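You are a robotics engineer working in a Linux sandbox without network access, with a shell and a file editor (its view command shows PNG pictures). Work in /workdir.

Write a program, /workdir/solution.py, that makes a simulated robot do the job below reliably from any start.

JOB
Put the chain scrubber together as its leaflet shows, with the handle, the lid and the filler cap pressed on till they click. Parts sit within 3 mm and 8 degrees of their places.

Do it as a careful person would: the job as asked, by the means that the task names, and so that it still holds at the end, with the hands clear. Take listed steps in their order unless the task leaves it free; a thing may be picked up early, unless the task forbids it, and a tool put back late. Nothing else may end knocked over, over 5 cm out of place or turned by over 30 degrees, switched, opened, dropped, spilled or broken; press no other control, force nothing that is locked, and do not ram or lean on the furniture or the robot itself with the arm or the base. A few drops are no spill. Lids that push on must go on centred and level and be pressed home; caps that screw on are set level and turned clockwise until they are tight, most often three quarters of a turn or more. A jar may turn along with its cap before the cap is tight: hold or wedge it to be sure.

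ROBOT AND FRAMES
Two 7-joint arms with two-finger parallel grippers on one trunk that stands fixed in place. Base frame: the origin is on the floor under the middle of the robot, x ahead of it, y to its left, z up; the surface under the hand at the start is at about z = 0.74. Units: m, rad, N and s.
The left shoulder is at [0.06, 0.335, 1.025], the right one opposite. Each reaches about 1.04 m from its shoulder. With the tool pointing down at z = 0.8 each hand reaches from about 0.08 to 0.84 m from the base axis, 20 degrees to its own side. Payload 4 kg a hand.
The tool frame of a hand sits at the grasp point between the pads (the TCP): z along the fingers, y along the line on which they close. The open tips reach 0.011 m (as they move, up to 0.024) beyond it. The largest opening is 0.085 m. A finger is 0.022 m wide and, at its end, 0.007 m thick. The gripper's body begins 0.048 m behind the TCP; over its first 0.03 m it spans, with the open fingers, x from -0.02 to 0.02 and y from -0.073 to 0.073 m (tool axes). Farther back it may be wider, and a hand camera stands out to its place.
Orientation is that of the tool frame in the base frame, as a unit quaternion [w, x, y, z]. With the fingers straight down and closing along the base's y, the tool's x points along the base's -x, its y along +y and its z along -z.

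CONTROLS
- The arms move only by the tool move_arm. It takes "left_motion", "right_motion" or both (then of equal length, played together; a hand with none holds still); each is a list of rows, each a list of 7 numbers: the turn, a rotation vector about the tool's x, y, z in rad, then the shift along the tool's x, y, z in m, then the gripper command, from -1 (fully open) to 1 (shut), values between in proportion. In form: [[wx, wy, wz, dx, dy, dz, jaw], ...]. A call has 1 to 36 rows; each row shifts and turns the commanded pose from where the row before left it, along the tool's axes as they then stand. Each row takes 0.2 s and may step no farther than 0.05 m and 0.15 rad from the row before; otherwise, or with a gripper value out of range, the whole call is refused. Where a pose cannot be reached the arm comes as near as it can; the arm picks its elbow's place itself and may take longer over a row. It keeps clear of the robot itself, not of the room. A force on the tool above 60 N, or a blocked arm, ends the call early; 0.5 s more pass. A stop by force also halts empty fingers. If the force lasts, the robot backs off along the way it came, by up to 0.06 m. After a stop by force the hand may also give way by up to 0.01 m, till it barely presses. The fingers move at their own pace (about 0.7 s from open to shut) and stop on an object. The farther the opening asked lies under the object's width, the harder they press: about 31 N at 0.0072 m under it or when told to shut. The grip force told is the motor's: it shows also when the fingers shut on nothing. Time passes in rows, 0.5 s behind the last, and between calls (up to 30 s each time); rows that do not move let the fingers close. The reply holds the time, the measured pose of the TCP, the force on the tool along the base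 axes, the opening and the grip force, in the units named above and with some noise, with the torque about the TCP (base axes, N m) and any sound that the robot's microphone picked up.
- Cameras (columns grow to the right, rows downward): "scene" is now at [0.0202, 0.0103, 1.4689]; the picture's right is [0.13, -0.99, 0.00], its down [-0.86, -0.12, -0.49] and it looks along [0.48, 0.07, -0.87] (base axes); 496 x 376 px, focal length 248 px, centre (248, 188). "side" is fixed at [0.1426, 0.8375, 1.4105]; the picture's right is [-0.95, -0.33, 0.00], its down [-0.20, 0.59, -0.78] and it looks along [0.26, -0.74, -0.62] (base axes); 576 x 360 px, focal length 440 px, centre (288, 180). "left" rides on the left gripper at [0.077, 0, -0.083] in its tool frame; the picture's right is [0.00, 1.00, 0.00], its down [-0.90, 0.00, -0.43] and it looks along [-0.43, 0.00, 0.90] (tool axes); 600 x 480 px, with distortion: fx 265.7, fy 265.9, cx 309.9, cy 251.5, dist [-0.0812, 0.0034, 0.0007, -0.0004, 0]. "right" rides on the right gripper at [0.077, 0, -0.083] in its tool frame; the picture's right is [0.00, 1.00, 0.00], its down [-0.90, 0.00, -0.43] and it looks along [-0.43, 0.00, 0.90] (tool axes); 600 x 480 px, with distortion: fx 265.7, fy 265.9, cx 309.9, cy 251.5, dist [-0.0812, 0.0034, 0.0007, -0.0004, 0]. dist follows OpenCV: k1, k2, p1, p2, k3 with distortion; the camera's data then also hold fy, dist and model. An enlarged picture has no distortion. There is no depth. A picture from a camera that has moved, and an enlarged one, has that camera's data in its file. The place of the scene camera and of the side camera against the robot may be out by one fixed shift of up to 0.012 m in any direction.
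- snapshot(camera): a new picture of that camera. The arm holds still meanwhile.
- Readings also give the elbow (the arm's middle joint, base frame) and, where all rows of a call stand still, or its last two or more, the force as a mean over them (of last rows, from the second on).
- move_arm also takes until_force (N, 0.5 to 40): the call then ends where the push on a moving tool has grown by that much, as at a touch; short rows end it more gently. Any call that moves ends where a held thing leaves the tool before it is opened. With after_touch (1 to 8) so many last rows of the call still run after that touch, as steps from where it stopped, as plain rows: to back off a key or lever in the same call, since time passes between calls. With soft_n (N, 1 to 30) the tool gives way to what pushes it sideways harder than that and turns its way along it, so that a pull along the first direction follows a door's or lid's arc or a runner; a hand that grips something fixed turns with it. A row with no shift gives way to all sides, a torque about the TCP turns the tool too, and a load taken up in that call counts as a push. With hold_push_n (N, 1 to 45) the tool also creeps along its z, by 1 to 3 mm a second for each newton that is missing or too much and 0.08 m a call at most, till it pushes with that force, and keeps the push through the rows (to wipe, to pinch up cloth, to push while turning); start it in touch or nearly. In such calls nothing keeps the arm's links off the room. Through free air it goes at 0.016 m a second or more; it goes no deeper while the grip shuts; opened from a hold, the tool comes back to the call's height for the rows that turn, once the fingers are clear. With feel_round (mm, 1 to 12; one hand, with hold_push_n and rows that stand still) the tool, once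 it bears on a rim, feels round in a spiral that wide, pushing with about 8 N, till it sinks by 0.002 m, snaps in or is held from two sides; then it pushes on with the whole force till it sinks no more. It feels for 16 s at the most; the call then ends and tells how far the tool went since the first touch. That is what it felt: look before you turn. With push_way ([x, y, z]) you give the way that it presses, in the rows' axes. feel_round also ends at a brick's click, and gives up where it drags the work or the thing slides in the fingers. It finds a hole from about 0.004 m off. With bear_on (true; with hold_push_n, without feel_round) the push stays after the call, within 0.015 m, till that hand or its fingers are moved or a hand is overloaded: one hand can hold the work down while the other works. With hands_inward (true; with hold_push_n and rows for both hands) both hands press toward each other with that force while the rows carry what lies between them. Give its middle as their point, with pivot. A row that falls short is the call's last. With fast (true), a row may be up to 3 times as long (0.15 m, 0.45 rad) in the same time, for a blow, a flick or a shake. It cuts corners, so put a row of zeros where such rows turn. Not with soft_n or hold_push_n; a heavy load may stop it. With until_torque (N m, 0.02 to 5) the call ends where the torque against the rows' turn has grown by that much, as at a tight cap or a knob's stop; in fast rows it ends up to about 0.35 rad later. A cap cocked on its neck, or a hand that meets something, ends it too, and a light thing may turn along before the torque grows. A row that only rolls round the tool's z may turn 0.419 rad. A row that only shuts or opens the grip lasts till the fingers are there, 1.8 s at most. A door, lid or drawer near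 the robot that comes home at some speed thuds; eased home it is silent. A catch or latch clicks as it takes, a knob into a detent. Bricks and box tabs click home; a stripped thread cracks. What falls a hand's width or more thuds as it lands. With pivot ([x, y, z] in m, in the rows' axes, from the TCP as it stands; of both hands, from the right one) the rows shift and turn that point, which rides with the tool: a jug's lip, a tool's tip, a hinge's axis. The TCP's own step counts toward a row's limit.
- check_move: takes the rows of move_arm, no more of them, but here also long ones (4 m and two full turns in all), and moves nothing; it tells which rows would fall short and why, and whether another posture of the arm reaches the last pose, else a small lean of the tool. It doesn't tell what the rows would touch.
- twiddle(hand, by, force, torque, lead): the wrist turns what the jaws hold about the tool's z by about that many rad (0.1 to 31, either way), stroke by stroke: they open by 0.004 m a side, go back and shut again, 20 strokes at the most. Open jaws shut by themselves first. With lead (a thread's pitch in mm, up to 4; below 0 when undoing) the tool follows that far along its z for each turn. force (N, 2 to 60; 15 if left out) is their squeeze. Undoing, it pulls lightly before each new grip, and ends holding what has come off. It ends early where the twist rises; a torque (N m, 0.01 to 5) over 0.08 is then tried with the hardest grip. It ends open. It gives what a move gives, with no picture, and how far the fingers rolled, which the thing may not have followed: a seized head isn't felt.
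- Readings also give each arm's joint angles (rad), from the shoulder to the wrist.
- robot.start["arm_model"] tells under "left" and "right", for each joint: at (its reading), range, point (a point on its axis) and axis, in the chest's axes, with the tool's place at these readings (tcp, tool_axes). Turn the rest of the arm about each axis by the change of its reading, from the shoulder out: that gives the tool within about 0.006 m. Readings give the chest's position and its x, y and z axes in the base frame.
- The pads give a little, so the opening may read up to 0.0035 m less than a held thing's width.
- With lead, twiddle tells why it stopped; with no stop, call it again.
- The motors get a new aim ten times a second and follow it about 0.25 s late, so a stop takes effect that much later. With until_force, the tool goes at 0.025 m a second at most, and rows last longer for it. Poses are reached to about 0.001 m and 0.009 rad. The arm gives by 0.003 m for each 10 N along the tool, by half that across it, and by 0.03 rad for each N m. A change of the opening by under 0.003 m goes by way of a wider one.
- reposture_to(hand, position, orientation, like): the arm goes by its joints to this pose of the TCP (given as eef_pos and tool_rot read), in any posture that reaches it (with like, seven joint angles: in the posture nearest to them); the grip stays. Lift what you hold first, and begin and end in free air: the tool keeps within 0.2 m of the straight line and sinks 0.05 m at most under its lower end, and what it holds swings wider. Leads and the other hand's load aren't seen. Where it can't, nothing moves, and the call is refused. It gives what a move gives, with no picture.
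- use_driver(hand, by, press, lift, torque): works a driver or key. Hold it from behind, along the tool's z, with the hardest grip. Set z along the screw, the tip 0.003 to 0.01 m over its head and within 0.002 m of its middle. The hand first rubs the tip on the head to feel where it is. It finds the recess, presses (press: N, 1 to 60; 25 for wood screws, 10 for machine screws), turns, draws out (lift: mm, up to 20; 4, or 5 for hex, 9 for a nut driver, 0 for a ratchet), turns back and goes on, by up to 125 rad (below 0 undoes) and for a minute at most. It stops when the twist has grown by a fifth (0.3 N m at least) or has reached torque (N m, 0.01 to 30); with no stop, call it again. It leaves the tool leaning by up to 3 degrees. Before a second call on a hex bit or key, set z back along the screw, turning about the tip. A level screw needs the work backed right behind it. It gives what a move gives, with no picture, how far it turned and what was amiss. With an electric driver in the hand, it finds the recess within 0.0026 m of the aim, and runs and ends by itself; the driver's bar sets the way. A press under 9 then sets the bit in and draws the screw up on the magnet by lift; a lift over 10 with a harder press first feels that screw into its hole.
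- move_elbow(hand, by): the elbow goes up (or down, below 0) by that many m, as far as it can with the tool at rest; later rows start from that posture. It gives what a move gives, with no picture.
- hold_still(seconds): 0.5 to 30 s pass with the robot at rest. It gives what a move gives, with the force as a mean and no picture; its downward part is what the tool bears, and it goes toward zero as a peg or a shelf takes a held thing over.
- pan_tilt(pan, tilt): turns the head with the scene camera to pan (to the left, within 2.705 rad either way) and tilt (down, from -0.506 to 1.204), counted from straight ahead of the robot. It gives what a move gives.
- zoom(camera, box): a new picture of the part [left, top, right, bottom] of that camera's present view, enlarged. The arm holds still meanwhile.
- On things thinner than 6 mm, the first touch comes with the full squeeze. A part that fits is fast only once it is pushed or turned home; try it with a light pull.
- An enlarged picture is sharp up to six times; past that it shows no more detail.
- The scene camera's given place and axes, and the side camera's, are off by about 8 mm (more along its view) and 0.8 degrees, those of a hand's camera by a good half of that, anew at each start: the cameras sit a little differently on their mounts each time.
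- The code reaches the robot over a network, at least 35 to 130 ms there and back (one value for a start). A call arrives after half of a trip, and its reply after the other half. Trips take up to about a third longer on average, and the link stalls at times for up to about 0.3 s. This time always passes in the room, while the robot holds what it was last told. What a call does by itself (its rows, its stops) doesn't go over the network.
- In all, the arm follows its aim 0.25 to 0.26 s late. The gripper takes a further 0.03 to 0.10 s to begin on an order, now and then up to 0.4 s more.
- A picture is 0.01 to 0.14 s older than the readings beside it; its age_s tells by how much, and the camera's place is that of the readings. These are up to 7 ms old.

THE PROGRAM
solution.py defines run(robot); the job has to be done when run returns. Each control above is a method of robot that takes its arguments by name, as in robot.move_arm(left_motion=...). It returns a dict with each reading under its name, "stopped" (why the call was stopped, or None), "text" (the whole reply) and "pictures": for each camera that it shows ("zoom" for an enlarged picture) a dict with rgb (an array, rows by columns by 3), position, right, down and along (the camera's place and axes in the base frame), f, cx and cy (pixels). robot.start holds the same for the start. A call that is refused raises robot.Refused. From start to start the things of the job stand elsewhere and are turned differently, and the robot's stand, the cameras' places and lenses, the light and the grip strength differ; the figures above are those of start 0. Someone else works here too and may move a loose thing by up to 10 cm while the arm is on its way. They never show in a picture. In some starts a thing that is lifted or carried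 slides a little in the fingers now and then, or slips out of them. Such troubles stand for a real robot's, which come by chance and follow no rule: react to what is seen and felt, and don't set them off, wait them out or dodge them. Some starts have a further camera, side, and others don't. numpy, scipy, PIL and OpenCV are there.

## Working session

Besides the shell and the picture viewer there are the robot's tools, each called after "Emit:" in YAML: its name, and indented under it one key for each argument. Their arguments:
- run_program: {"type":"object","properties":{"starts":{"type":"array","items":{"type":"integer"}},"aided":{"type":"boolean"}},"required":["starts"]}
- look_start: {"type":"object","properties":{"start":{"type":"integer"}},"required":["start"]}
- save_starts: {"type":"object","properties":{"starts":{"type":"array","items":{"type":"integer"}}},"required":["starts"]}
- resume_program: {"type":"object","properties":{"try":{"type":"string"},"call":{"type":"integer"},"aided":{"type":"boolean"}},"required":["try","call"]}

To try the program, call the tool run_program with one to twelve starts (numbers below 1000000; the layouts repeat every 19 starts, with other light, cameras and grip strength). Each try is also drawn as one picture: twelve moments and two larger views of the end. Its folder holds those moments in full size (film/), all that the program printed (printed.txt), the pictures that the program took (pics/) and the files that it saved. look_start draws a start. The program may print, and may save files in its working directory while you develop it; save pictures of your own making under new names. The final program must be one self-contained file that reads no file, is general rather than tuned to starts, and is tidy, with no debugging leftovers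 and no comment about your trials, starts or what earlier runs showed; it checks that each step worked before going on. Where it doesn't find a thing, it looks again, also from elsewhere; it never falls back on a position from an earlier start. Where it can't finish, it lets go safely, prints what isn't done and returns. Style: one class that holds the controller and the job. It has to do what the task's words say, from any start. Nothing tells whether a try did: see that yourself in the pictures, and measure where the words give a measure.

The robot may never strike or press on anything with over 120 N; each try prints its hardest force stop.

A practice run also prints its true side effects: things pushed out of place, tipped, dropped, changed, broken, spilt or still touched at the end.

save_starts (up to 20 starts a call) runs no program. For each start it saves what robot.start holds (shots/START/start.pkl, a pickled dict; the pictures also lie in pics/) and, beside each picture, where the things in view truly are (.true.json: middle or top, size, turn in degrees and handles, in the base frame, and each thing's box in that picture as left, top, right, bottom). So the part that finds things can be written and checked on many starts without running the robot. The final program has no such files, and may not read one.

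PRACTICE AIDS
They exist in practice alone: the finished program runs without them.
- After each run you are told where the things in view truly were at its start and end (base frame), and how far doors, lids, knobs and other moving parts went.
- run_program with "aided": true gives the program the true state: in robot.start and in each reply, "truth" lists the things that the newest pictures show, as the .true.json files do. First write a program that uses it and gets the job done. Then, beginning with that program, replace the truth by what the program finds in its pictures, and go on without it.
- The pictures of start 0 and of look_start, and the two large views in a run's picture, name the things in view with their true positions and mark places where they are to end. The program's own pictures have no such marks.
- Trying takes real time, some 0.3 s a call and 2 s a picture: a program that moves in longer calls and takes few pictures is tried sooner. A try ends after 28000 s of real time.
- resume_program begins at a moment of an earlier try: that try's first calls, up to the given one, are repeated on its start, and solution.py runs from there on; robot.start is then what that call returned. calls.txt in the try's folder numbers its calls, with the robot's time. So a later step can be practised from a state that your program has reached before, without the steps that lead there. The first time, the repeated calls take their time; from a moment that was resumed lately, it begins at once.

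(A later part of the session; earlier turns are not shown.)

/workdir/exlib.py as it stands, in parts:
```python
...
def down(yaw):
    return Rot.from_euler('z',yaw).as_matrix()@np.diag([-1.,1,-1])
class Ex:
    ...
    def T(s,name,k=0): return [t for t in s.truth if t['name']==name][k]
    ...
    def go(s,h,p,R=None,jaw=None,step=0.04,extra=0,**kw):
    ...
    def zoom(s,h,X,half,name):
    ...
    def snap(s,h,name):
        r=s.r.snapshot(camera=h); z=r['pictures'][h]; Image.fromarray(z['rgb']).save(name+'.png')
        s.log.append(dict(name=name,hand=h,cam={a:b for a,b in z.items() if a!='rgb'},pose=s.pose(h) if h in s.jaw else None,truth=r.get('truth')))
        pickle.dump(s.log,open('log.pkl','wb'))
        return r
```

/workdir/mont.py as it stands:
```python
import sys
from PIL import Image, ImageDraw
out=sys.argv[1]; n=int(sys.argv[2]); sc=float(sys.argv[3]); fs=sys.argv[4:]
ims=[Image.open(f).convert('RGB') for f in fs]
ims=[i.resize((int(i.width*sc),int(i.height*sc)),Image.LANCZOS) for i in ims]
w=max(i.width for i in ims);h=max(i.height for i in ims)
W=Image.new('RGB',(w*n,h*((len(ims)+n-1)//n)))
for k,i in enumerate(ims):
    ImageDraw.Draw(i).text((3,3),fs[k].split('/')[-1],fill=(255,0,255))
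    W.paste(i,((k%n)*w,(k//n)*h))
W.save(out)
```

Emit:
run_program:
  starts: [11]
  aided: true

```text
start 11: the program ran to its end; ended at 17 s after 21 calls; force stops 0; side effects: none; picture: runs/003_start11/film.png
truly, at the start (base frame, m): scrubber body middle [0.425, 0.096, 0.766], turned -164.0 degrees; brush wheel middle [0.449, 0.338, 0.765], turned -114.0 degrees; brush wheel middle [0.422, 0.276, 0.765], turned -114.0 degrees; guide roller middle [0.398, 0.223, 0.765], turned -114.0 degrees; side brush middle [0.366, -0.024, 0.75], turned -78.0 degrees; side brush middle [0.503, 0.01, 0.75], turned 160.0 degrees; wiper pad middle [0.323, 0.252, 0.754], turned 111.0 degrees; swarf magnet middle [0.547, 0.349, 0.751], turned 104.0 degrees; scrubber handle middle [0.354, -0.125, 0.76], turned -161.0 degrees; scrubber lid middle [0.462, -0.137, 0.751], turned -64.0 degrees; filler cap middle [0.522, -0.266, 0.748], turned -141.0 degrees; brush stand middle [0.425, 0.283, 0.754], turned -114.0 degrees; leaflet middle [0.643, 0.099, 0.873], turned -93.0 degrees; scrap tray middle [0.433, 0.565, 0.754], turned -90.0 degrees
truly, at the end (base frame, m): scrubber body middle [0.425, 0.096, 0.766], turned -164.0 degrees; brush wheel middle [0.449, 0.338, 0.765], turned -114.0 degrees; brush wheel middle [0.422, 0.276, 0.765], turned -114.0 degrees; guide roller middle [0.398, 0.223, 0.765], turned -114.0 degrees; side brush middle [0.366, -0.024, 0.75], turned -78.0 degrees; side brush middle [0.503, 0.01, 0.75], turned 160.0 degrees; wiper pad middle [0.323, 0.252, 0.754], turned 111.0 degrees; swarf magnet middle [0.547, 0.349, 0.751], turned 104.0 degrees; scrubber handle middle [0.354, -0.125, 0.76], turned -161.0 degrees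; scrubber lid middle [0.462, -0.137, 0.751], turned -64.0 degrees; filler cap middle [0.522, -0.266, 0.748], turned -141.0 degrees; leaflet middle [0.643, 0.099, 0.873], turned -93.0 degrees; brush stand middle [0.425, 0.283, 0.754], turned -114.0 degrees; scrap tray middle [0.433, 0.565, 0.754], turned -90.0 degrees; new gear middle [0.483, 0.655, 0.746], turned -90.0 degrees; leaflet middle [0.644, 0.77, 0.873], turned -90.0 degrees
 0.702, 1.581, 2.852] t 1.9 1.0
time_s: 1.9
left_eef_pos: [0.4013, 0.4996, 1.0478]
left_tool_rot: [0.002, 0.0, 1.0, -0.003]
left_ft_force: [-0.8, -1.1, 0.6]
left_wrist_torque: [-0.01, 0.04, -0.02]
left_finger_gap: 0.0852
left_gripper_force: 0.0
left_joint angles: [-1.375, 0.709, -1.653, 1.621, 0.702, 1.581, 2.852]
left_elbow: [0.1035, 0.5962, 1.3507]
right_eef_pos: [0.5095, -0.1895, 1.0147]
right_tool_rot: [0.0, 0.0, 1.0, 0.0]
right_ft_force: [-0.4, 0.9, 0.5]
right_wrist_torque: [0.0, 0.0, -0.03]
right_finger_gap: 0.0852
right_gripper_force: 0.2
right_joint angles: [-0.225, 0.559, -0.885, 1.415, 0.431, 1.37, 2.471]
right_elbow: [0.272, -0.3857, 1.3838]
left joints allow a turn about the tool's z of: [0.524, -6.283]
chest position: [0.0001, 0.0001, 1.025]
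chest axes: [[1.0, 0.0001, 0.0], [-0.0001, 1.0, 0.0], [0.0, 0.0, 1.0]]
head pan, tilt: [-0.014, 0.953]
dict_keys(['stopped', 'text', 'time_s', 'left_eef_pos', 'left_tool_rot', 'left_ft_force', 'left_wrist_torque', 'left_finger_gap', 'left_gripper_force', 'left_joint angles', 'left_elbow', 'right_eef_pos', 'right_tool_rot', 'right_ft_force', 'right_wrist_torque', 'right_finger_gap', 'right_gripper_force', 'right_joint angles', 'right_elbow', "left joints allow a turn about the tool's z of", 'chest position', 'chest axes', 'head pan, tilt', 'truth', 'pictures']) dict_keys([])
go right [0.4086 0.1531 0.8697] err mm [ 15.1 -57.4  23.3] rot [ 0.0313 -0.0214 -0.3066] None F [0.8, 0.4, -1.4] gap 0.0852 0.0 q [0.483, 1.415, -1.841, 1.115, 1.56, 2.051, 3.063] t 5.6 1.9
2.66 times; it has an f, cx and cy of its own dict_keys(['stopped', 'text', '2.66 times; it has an f, cx and cy of its own', 'truth', 'pictures'])
taken dict_keys(['stopped', 'text', 'taken', 'truth', 'pictures'])
go right [0.4306 0.0766 0.9017] err mm [-7.1 12.5 -6.2] rot [-0.4167 -0.079  -0.2472] None F [0.2, 0.5, 0.1] gap 0.0852 0.1 q [0.396, 1.496, -2.021, 1.29, 1.639, 2.047, 3.058] t 7.6 1.1
go right [0.4187 0.0942 0.903 ] err mm [-0.4  0.3  0.9] rot [-0.0019  0.0059 -0.0035] None F [-0.3, 0.0, 0.8] gap 0.0852 0.0 q [0.304, 1.232, -1.655, 1.587, 1.525, 1.662, 1.525] t 11.2 1.7
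go right [0.4194 0.1154 0.9017] err mm [-0.4  0.  -0.5] rot [ 0.0018 -0.0015  0.0049] None F [0.0, 0.7, 0.1] gap 0.0852 0.1 q [0.738, 1.136, -1.018, 0.85, 1.052, 1.852, 0.438] t 14.6 1.9
go right [0.4414 0.0389 0.8697] err mm [ 0.4 -0.8  0. ] rot [ 0.0031 -0.0042  0.0012] None F [0.0, -0.1, 0.0] gap 0.0852 0.1 q [0.033, 1.07, -1.321, 1.546, 0.977, 1.182, 0.412] t 17.3 1.5
```

```bash
cd /workdir; R=runs/003_start11; python3 mont.py v/a.png 3 1 $R/b_top.png $R/b_top_full.png $R/b_top_b.png $R/b_top[012].png $R/b_s2[012].png; head -3 $R/printed.txt; cat $R/pics/003_zoom.json
```

```text
go left [0.4  0.5  1.05] err mm [ 1.3 -0.4 -2.2] rot [-0.006 -0.004  0.   ] None F [-0.8, -1.1, 0.6] gap 0.0852 0.0 q [-1.375, 0.709, -1.653, 1.621, 0.702, 1.581, 2.852] t 1.9 1.0
time_s: 1.9
left_eef_pos: [0.4013, 0.4996, 1.0478]cat: runs/003_start11/pics/003_zoom.json: No such file or directory
```

View /workdir/v/a.png

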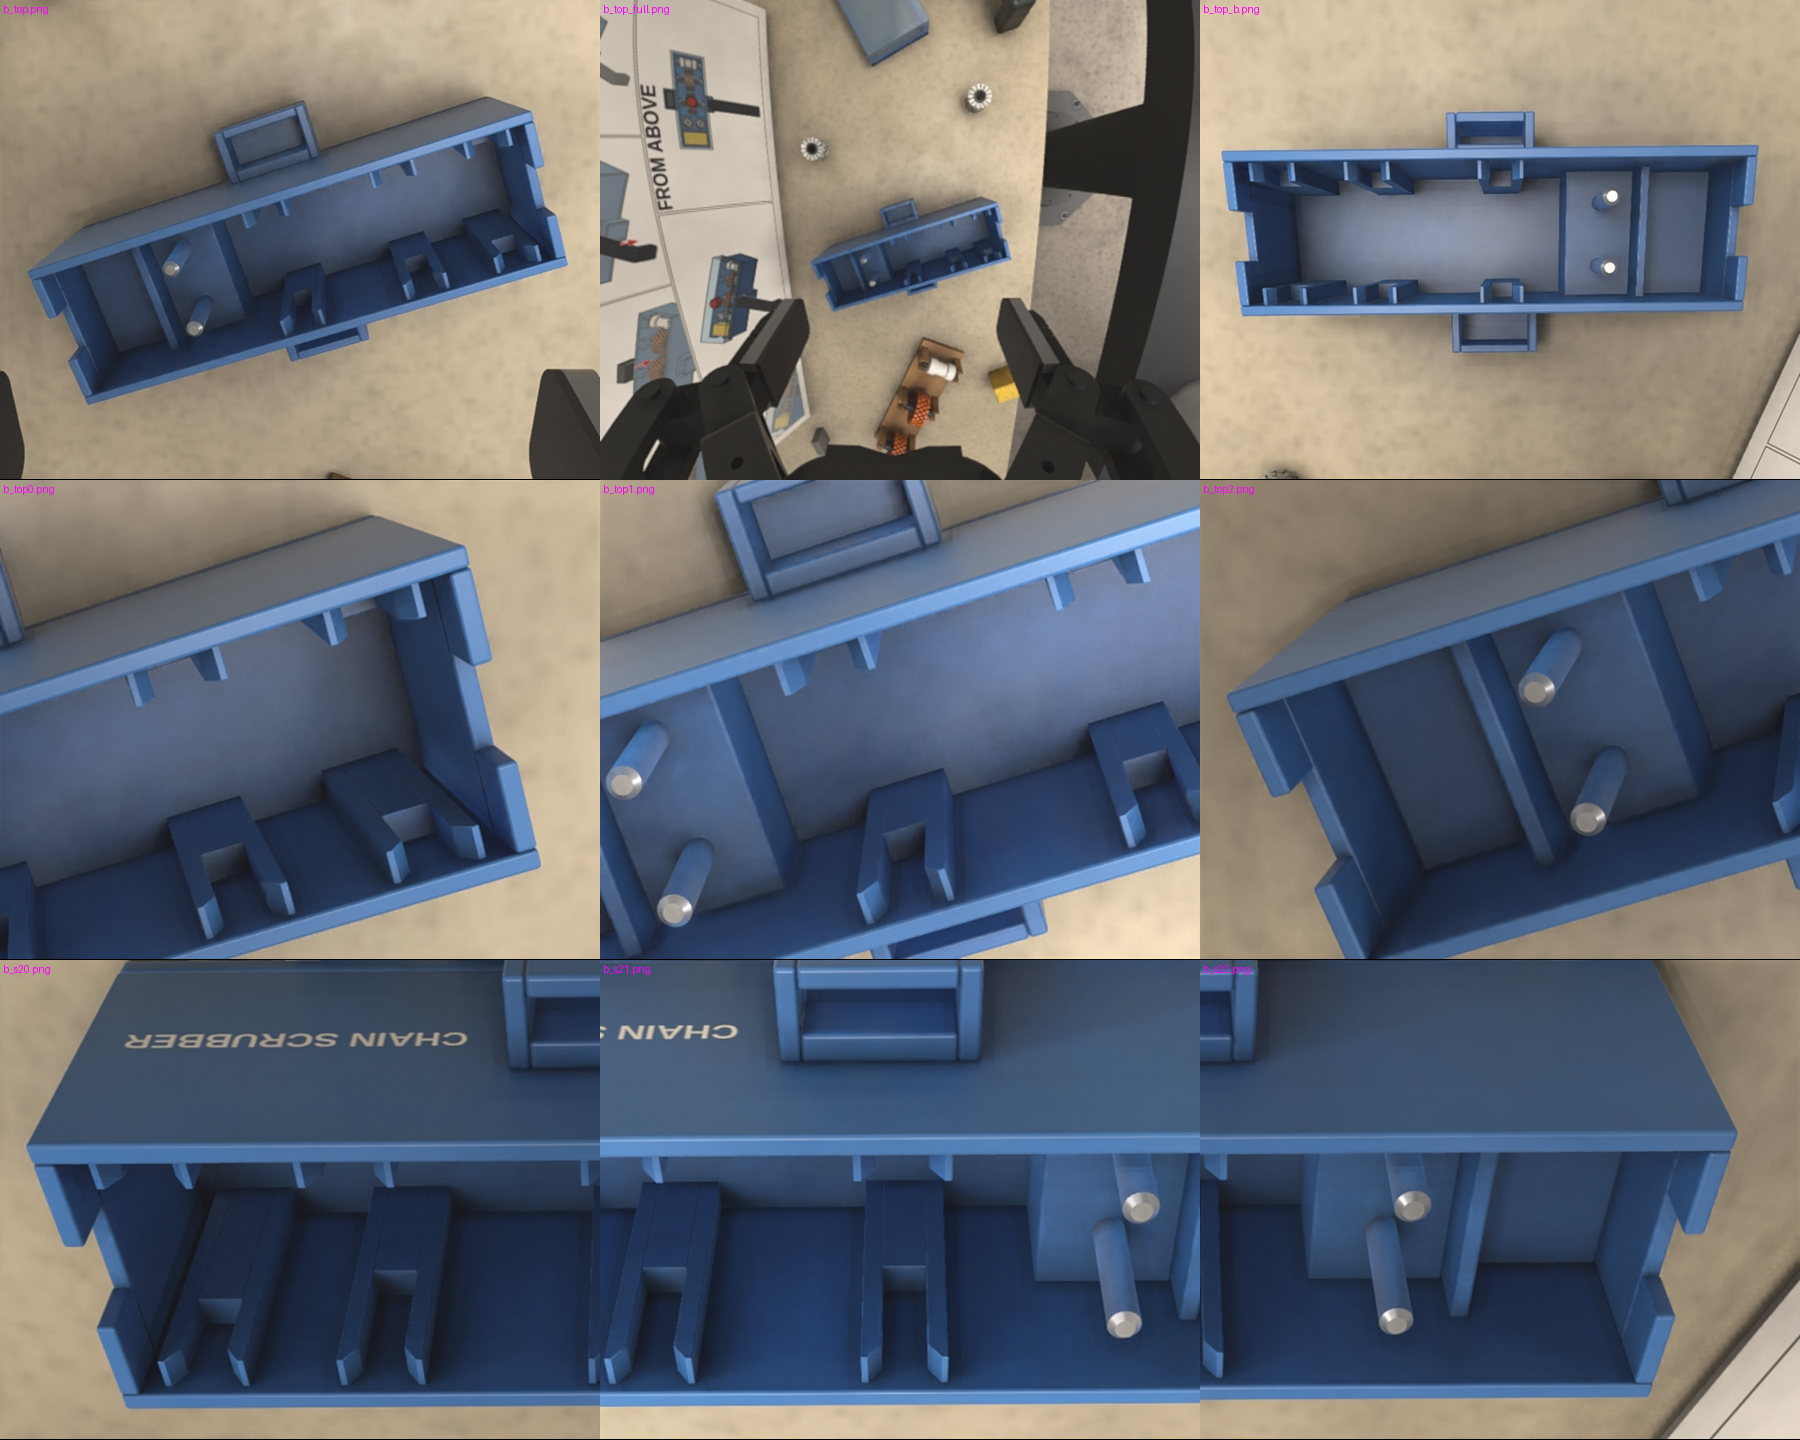

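```bash
cd /workdir; cat >> exlib.py <<'E'
    def view(s,h,X,yaw,dist,tilt,half,name,off=0.25,full=True):
        R=down(yaw)@Rot.from_euler('y',tilt).as_matrix()
        a=np.arctan2(0.4309,0.9024)-off
        look=R@[-np.sin(a),0,np.cos(a)]
        p=np.array(X)-dist*look-R@[0.077,0,-0.083]
        s.go(h,p,R,extra=2)
        if full: s.snap(h,name+'_full')
        return s.zoom(h,X,half,name)
E
cat exlib.py > solution.py; cat >> solution.py <<'E'
def run(robot):
    e=Ex(robot); D=np.radians
    C=lambda n,k=0: np.array(e.T(n,k)['centre'])
    e.go('left',[0.4,0.5,1.05],down(0))
    e.go('right',[0.4,-0.15,0.95],down(0))
    hy=D(-161+180)
    for i,(y,t) in enumerate([(hy,0.195),(hy,-0.75),(hy-D(90),-0.5),(hy-D(140),-0.5)]): e.view('right',C('scrubber handle'),y,0.2,t,0.06,f'handle{i}')
    ly=D(-64)
    for i,(y,t) in enumerate([(ly,-0.5),(ly+D(45),-0.5),(ly+D(90),-0.7),(ly+D(90),0.195)]):
        e.view('right',C('scrubber lid'),y,0.21,t,0.095,f'lid{i}')
        e.zoom('right',C('scrubber lid'),0.04,f'lidc{i}')
        e.zoom('right',C('scrubber lid')+0.06*np.array([np.cos(ly),np.sin(ly),0]),0.04,f'lide{i}')
    for i,(y,t) in enumerate([(0,0.195),(0,-0.85),(-1.5,-0.5)]): e.view('right',C('filler cap'),y,0.18,t,0.03,f'cap{i}')
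    for i,(y,t) in enumerate([(-1.5,-0.5),(0,0.195),(0.3,-0.7)]): e.view('right',C('side brush'),y,0.2,t,0.03,f'brush{i}')
    e.go('right',[0.35,-0.35,1.0],down(0))
    e.go('left',[0.4,0.3,0.95],down(0))
    sy=D(-114+90)
    for i,(y,t) in enumerate([(sy,0.195),(sy,-0.7),(sy+D(45),-0.5),(sy+D(90),-0.5)]):
        e.view('left',C('brush wheel',1),y,0.19,t,0.035,f'wheel{i}')
        e.zoom('left',C('brush stand'),0.095,f'stand{i}')
        e.view('left',C('guide roller'),y,0.19,t,0.035,f'roller{i}',full=False)
    for i,(y,t) in enumerate([(1.2,-0.5),(D(21),0.195)]): e.view('left',C('wiper pad'),y,0.19,t,0.035,f'pad{i}')
    for i,(y,t) in enumerate([(D(14),0.195),(0.8,-0.5)]): e.view('left',C('swarf magnet'),y,0.19,t,0.035,f'mag{i}')
E
```

```text
(no output)
```

Emit:
run_program:
  starts: [11]
  aided: true

```text
start 11: the program ran to its end; ended at 80 s after 90 calls; force stops 0; side effects: none; picture: runs/004_start11/film.png
truly, at the start (base frame, m): scrubber body middle [0.425, 0.096, 0.766], turned -164.0 degrees; brush wheel middle [0.449, 0.338, 0.765], turned -114.0 degrees; brush wheel middle [0.422, 0.276, 0.765], turned -114.0 degrees; guide roller middle [0.398, 0.223, 0.765], turned -114.0 degrees; side brush middle [0.366, -0.024, 0.75], turned -78.0 degrees; side brush middle [0.503, 0.01, 0.75], turned 160.0 degrees; wiper pad middle [0.323, 0.252, 0.754], turned 111.0 degrees; swarf magnet middle [0.547, 0.349, 0.751], turned 104.0 degrees; scrubber handle middle [0.354, -0.125, 0.76], turned -161.0 degrees; scrubber lid middle [0.462, -0.137, 0.751], turned -64.0 degrees; filler cap middle [0.522, -0.266, 0.748], turned -141.0 degrees; brush stand middle [0.425, 0.283, 0.754], turned -114.0 degrees; leaflet middle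 [0.643, 0.099, 0.873], turned -93.0 degrees; scrap tray middle [0.433, 0.565, 0.754], turned -90.0 degrees
truly, at the end (base frame, m): scrubber body middle [0.425, 0.096, 0.766], turned -164.0 degrees; brush wheel middle [0.449, 0.338, 0.765], turned -114.0 degrees; brush wheel middle [0.422, 0.276, 0.765], turned -114.0 degrees; guide roller middle [0.398, 0.223, 0.765], turned -114.0 degrees; side brush middle [0.366, -0.024, 0.75], turned -78.0 degrees; side brush middle [0.503, 0.01, 0.75], turned 160.0 degrees; wiper pad middle [0.323, 0.252, 0.754], turned 111.0 degrees; swarf magnet middle [0.547, 0.349, 0.751], turned 104.0 degrees; scrubber handle middle [0.354, -0.125, 0.76], turned -161.0 degrees; scrubber lid middle [0.462, -0.137, 0.751], turned -64.0 degrees; filler cap middle [0.522, -0.266, 0.748], turned -141.0 degrees; brush stand middle [0.425, 0.283, 0.754], turned -114.0 degrees; leaflet middle [0.636, 0.103, 0.873], turned -95.0 degrees; scrap tray middle [0.433, 0.565, 0.754], turned -90.0 degrees; new gear middle [0.483, 0.655, 0.746], turned -90.0 degrees; leaflet middle [0.644, 0.77, 0.873], turned -90.0 degrees
 0.0852 0.0 q [-1.047, 0.988, -2.056, 1.986, 0.84, 1.689, 2.007] t 50.6 1.5
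go left [0.4  0.3  0.95] err mm [-3.5  0.   3.2] rot [0.006 0.    0.002] None F [0.9, -0.2, -0.3] gap 0.0852 0.1 q [-0.883, 0.613, -1.463, 1.951, 0.663, 1.204, 2.309] t 52.4 1.5
go left [0.4762 0.2519 0.8587] err mm [ 0.9 -0.3  0.5] rot [-0.0068  0.0011 -0.0036] None F [1.0, 0.7, 0.7] gap 0.0852 0.0 q [-0.422, 0.984, -1.204, 1.635, 0.859, 1.391, 2.601] t 54.1 1.4
go left [0.4522 0.1989 0.8587] err mm [2.1 0.4 0.3] rot [-0.0007 -0.0002 -0.0023] None F [0.6, -0.9, -0.6] gap 0.0852 0.1 q [-0.309, 0.967, -1.194, 1.662, 0.829, 1.361, 2.478] t 56.1 1.0
go left [0.3892 0.2906 0.8699] err mm [ 13.6 -19.9  -3.3] rot [0.0769 0.1839 0.0036] None F [-0.1, -0.1, -0.1] gap 0.0852 0.1 q [-0.969, 0.796, -1.491, 2.525, 1.74, 0.716, 1.747] t 58.7 1.6
go left [0.3652 0.2376 0.8699] err mm [37.8 33.4 -3.4] rot [0.0781 0.1837 0.0061] None F [-0.4, 0.5, -0.6] gap 0.0852 0.0 q [-0.969, 0.808, -1.501, 2.525, 1.737, 0.733, 1.749] t 60.1 0.8
go left [0.4086 0.2708 0.8749] err mm [ 0.1 -0.4  0.9] rot [-0.0003 -0.0058 -0.0035] None F [0.1, -1.1, 0.2] gap 0.0852 0.1 q [-0.45, 0.684, -1.358, 2.429, 1.501, 1.115, 0.836] t 62.5 1.8
go left [0.3846 0.2178 0.8749] err mm [0.4 0.4 0.3] rot [0.0049 0.0035 0.0022] None F [0.1, -0.7, -0.2] gap 0.0852 0.0 q [-0.194, 0.688, -1.325, 2.389, 1.4, 1.189, 0.698] t 64.5 1.2
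go left [0.4162 0.2629 0.8749] err mm [-0.9  0.4 -1.6] rot [-0.0094 -0.0018 -0.0042] None F [1.1, -0.5, 0.1] gap 0.0852 0.0 q [-0.14, 0.738, -1.1, 2.08, 1.127, 1.332, 0.403] t 66.9 1.3
go left [0.3922 0.2099 0.8749] err mm [-0.7 -1.2 -0.3] rot [ 0.0035 -0.0021  0.0039] None F [-0.6, -0.3, -0.2] gap 0.0852 0.1 q [0.047, 0.768, -1.091, 2.023, 1.058, 1.401, 0.291] t 68.9 0.8
go left [0.3178 0.2386 0.8639] err mm [ 0.9 -0.2  0.1] rot [-0.003  -0.0014 -0.0011] None F [0.2, -0.3, 0.4] gap 0.0852 0.1 q [0.058, 0.705, -1.133, 2.241, 1.0, 1.307, 0.079] t 70.7 1.0
go left [0.3784 0.2733 0.8477] err mm [-0.2  1.5  0.7] rot [ 0.0034 -0.0009 -0.0031] None F [0.7, 0.6, -0.5] gap 0.0852 0.0 q [-0.721, 1.124, -1.536, 2.007, 0.974, 1.361, 1.583] t 73.7 1.6
go left [0.6046 0.3634 0.8447] err mm [-6.2 -1.   3.8] rot [-0.0262  0.0073 -0.0285] None F [-18.5, 0.0, 11.3] gap 0.0857 1.6 q [-0.56, 1.295, -1.438, 1.143, 1.101, 1.7, 2.353] t 76.5 1.4
go left [0.537  0.3387 0.8609] err mm [ 6.9 -1.2 -5.7] rot [0.0243 0.0018 0.031 ] None F [0.5, 0.3, -0.2] gap 0.0852 0.1 q [-0.358, 0.803, -0.979, 1.962, 1.408, 1.152, 0.927] t 79.4 2.7
```

```bash
cd /workdir; R=runs/004_start11; python3 mont.py v/a.png 4 0.8 $R/handle[0-3].png $R/lid[0-3].png $R/lidc[13].png $R/lide[12].png;  python3 mont.py v/b.png 4 0.8 $R/cap[012].png $R/pad0.png $R/brush[012].png $R/mag1.png $R/wheel[023].png $R/stand2.png $R/roller[023].png $R/stand0.png; head -22 $R/printed.txt | cut -c1-200
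```

```text
go left [0.4  0.5  1.05] err mm [ 1.3 -0.4 -2.2] rot [-0.006 -0.004  0.   ] None F [-0.8, -1.1, 0.6] gap 0.0852 0.0 q [-1.375, 0.709, -1.653, 1.621, 0.702, 1.581, 2.852] t 1.9 1.6
go right [ 0.4  -0.15  0.95] err mm [-1.7  0.  -1.2] rot [-0.002 -0.004  0.   ] None F [0.7, 0.2, -1.2] gap 0.0852 0.0 q [-0.178, 0.436, -0.92, 1.836, 0.398, 1.065, 2.246] t 3.2 1.1
go right [ 0.4101 -0.1057  0.8637] err mm [1.3 0.7 0.8] rot [-0.0009  0.0038 -0.0047] None F [-0.5, 0.5, 0.4] gap 0.0852 0.1 q [0.017, 0.787, -0.876, 1.656, 0.532, 1.178, 2.421] t 4.8 0.7
go right [ 0.3074 -0.141   0.8688] err mm [30.2  9.1 -0.6] rot [-0.0823  0.257   0.0059] None F [-0.3, 0.0, 0.8] gap 0.0852 0.0 q [0.309, 0.278, -0.588, 2.531, 1.73, 0.379, 0.974] t 7.8 2.2
go right [ 0.3472 -0.1053  0.8776] err mm [-0.5  0.7  0.9] rot [ 0.0018 -0.0008 -0.0029] None F [-0.7, -0.4, -0.4] gap 0.0852 0.0 q [0.679, 0.614, -0.459, 1.824, 0.648, 1.23, 0.419] t 11.7 2.6
go right [ 0.3647 -0.1072  0.8776] err mm [ 0.6 -0.1 -0.3] rot [-0.0061 -0.0018  0.0013] None F [-0.8, 0.2, -1.0] gap 0.0852 0.1 q [0.567, 0.733, -0.295, 1.531, 0.295, 1.417, 0.068] t 14.4 2.1
go right [ 0.4501 -0.1126  0.8763] err mm [-0.6  0.1 -0.4] rot [-0.0016  0.0002 -0.0019] None F [0.3, -0.5, -0.1] gap 0.0852 0.0 q [0.557, 0.682, -0.417, 1.679, 0.761, 1.211, 0.686] t 17.4 2.3
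go right [ 0.4363 -0.1281  0.8763] err mm [ 0.9 -0.1 -0.2] rot [ 0.0017 -0.0001  0.0004] None F [0.2, 1.1, -0.4] gap 0.0852 0.0 q [0.421, 0.476, -0.515, 2.124, 1.152, 0.77, 1.009] t 20.5 1.6
go right [ 0.4157 -0.1596  0.8684] err mm [4.5 7.3 2.3] rot [-0.0026  0.0511 -0.1855] None F [0.0, -0.1, -0.2] gap 0.0852 0.1 q [-0.035, 0.489, -0.836, 2.527, 2.155, 0.682, 0.703] t 23.3 1.2
go right [ 0.5153 -0.111   0.8647] err mm [ 0.4 -1.  -0.7] rot [ 0.0054  0.0015 -0.0024] None F [-0.1, -0.4, -0.8] gap 0.0852 0.1 q [0.012, 0.965, -0.915, 1.306, 0.665, 1.4, 2.66] t 27.6 3.0
go right [ 0.5814 -0.266   0.8317] err mm [ 0.3 -0.4  2.8] rot [-0.0042  0.0014 -0.0016] None F [0.6, 0.3, 0.7] gap 0.0852 0.0 q [-0.262, 1.007, -0.81, 1.244, 0.616, 1.347, 2.597] t 30.4 1.4
go right [ 0.4794 -0.266   0.8413] err mm [11.3  0.7 -2.7] rot [-0.0008  0.1179  0.0018] None F [-0.2, -0.2, -0.3] gap 0.0852 0.1 q [-0.379, 0.812, -0.949, 2.529, 2.314, 1.059, 0.712] t 34.3 2.5
go right [ 0.5214 -0.258   0.8503] err mm [ 0.1 -0.5  1.3] rot [ 0.0013 -0.0044 -0.0025] None F [0.2, 0.1, 0.0] gap 0.0852 0.1 q [-0.044, 0.915, -0.88, 1.609, 1.059, 1.452, 0.459] t 37.9 1.6
go right [ 0.3645 -0.0033  0.8676] err mm [ 1.   0.5 -1.4] rot [-0.0006  0.0007  0.0006] None F [-0.1, -1.3, 0.0] gap 0.0852 0.0 q [0.576, 1.0, -0.906, 1.356, 0.84, 1.669, 0.072] t 40.9 1.7
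go right [ 0.4254 -0.024   0.8537] err mm [-1.6 -0.6 -0.5] rot [-0.0042 -0.0006 -0.0016] None F [-0.4, 0.1, -0.4] gap 0.0852 0.0 q [0.014, 1.208, -1.438, 1.487, 1.004, 1.503, 1.698] t 44.7 1.8
go right [ 0.3242 -0.0369  0.8612] err mm [0.4 0.1 0.8] rot [ 0.0001 -0.0017 -0.001 ] None F [0.0, -0.3, 0.3] gap 0.0852 0.1 q [0.469, 0.824, -1.185, 2.463, 1.758, 1.358, 0.543] t 47.6 1.5
go right [ 0.35 -0.35  1.  ] err mm [-0.8 -0.5 -1.4] rot [ 0.014 -0.006  0.002] None F [-0.1, 0.0, -0.3] gap 0.0852 0.0 q [-1.047, 0.988, -2.056, 1.986, 0.84, 1.689, 2.007] t 50.6 1.5
go left [0.4  0.3  0.95] err mm [-3.5  0.   3.2] rot [0.006 0.    0.002] None F [0.9, -0.2, -0.3] gap 0.0852 0.1 q [-0.883, 0.613, -1.463, 1.951, 0.663, 1.204, 2.309] t 52.4 1.5
go left [0.4762 0.2519 0.8587] err mm [ 0.9 -0.3  0.5] rot [-0.0068  0.0011 -0.0036] None F [1.0, 0.7, 0.7] gap 0.0852 0.0 q [-0.422, 0.984, -1.204, 1.635, 0.859, 1.391, 2.601] t 54.1 1.4
go left [0.4522 0.1989 0.8587] err mm [2.1 0.4 0.3] rot [-0.0007 -0.0002 -0.0023] None F [0.6, -0.9, -0.6] gap 0.0852 0.1 q [-0.309, 0.967, -1.194, 1.662, 0.829, 1.361, 2.478] t 56.1 1.0
go left [0.3892 0.2906 0.8699] err mm [ 13.6 -19.9  -3.3] rot [0.0769 0.1839 0.0036] None F [-0.1, -0.1, -0.1] gap 0.0852 0.1 q [-0.969, 0.796, -1.491, 2.525, 1.74, 0.716, 1.747] t 58.7 1.6
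go left [0.3652 0.2376 0.8699] err mm [37.8 33.4 -3.4] rot [0.0781 0.1837 0.0061] None F [-0.4, 0.5, -0.6] gap 0.0852 0.0 q [-0.969, 0.808, -1.501, 2.525, 1.737, 0.733, 1.749] t 60.1 0.8
```

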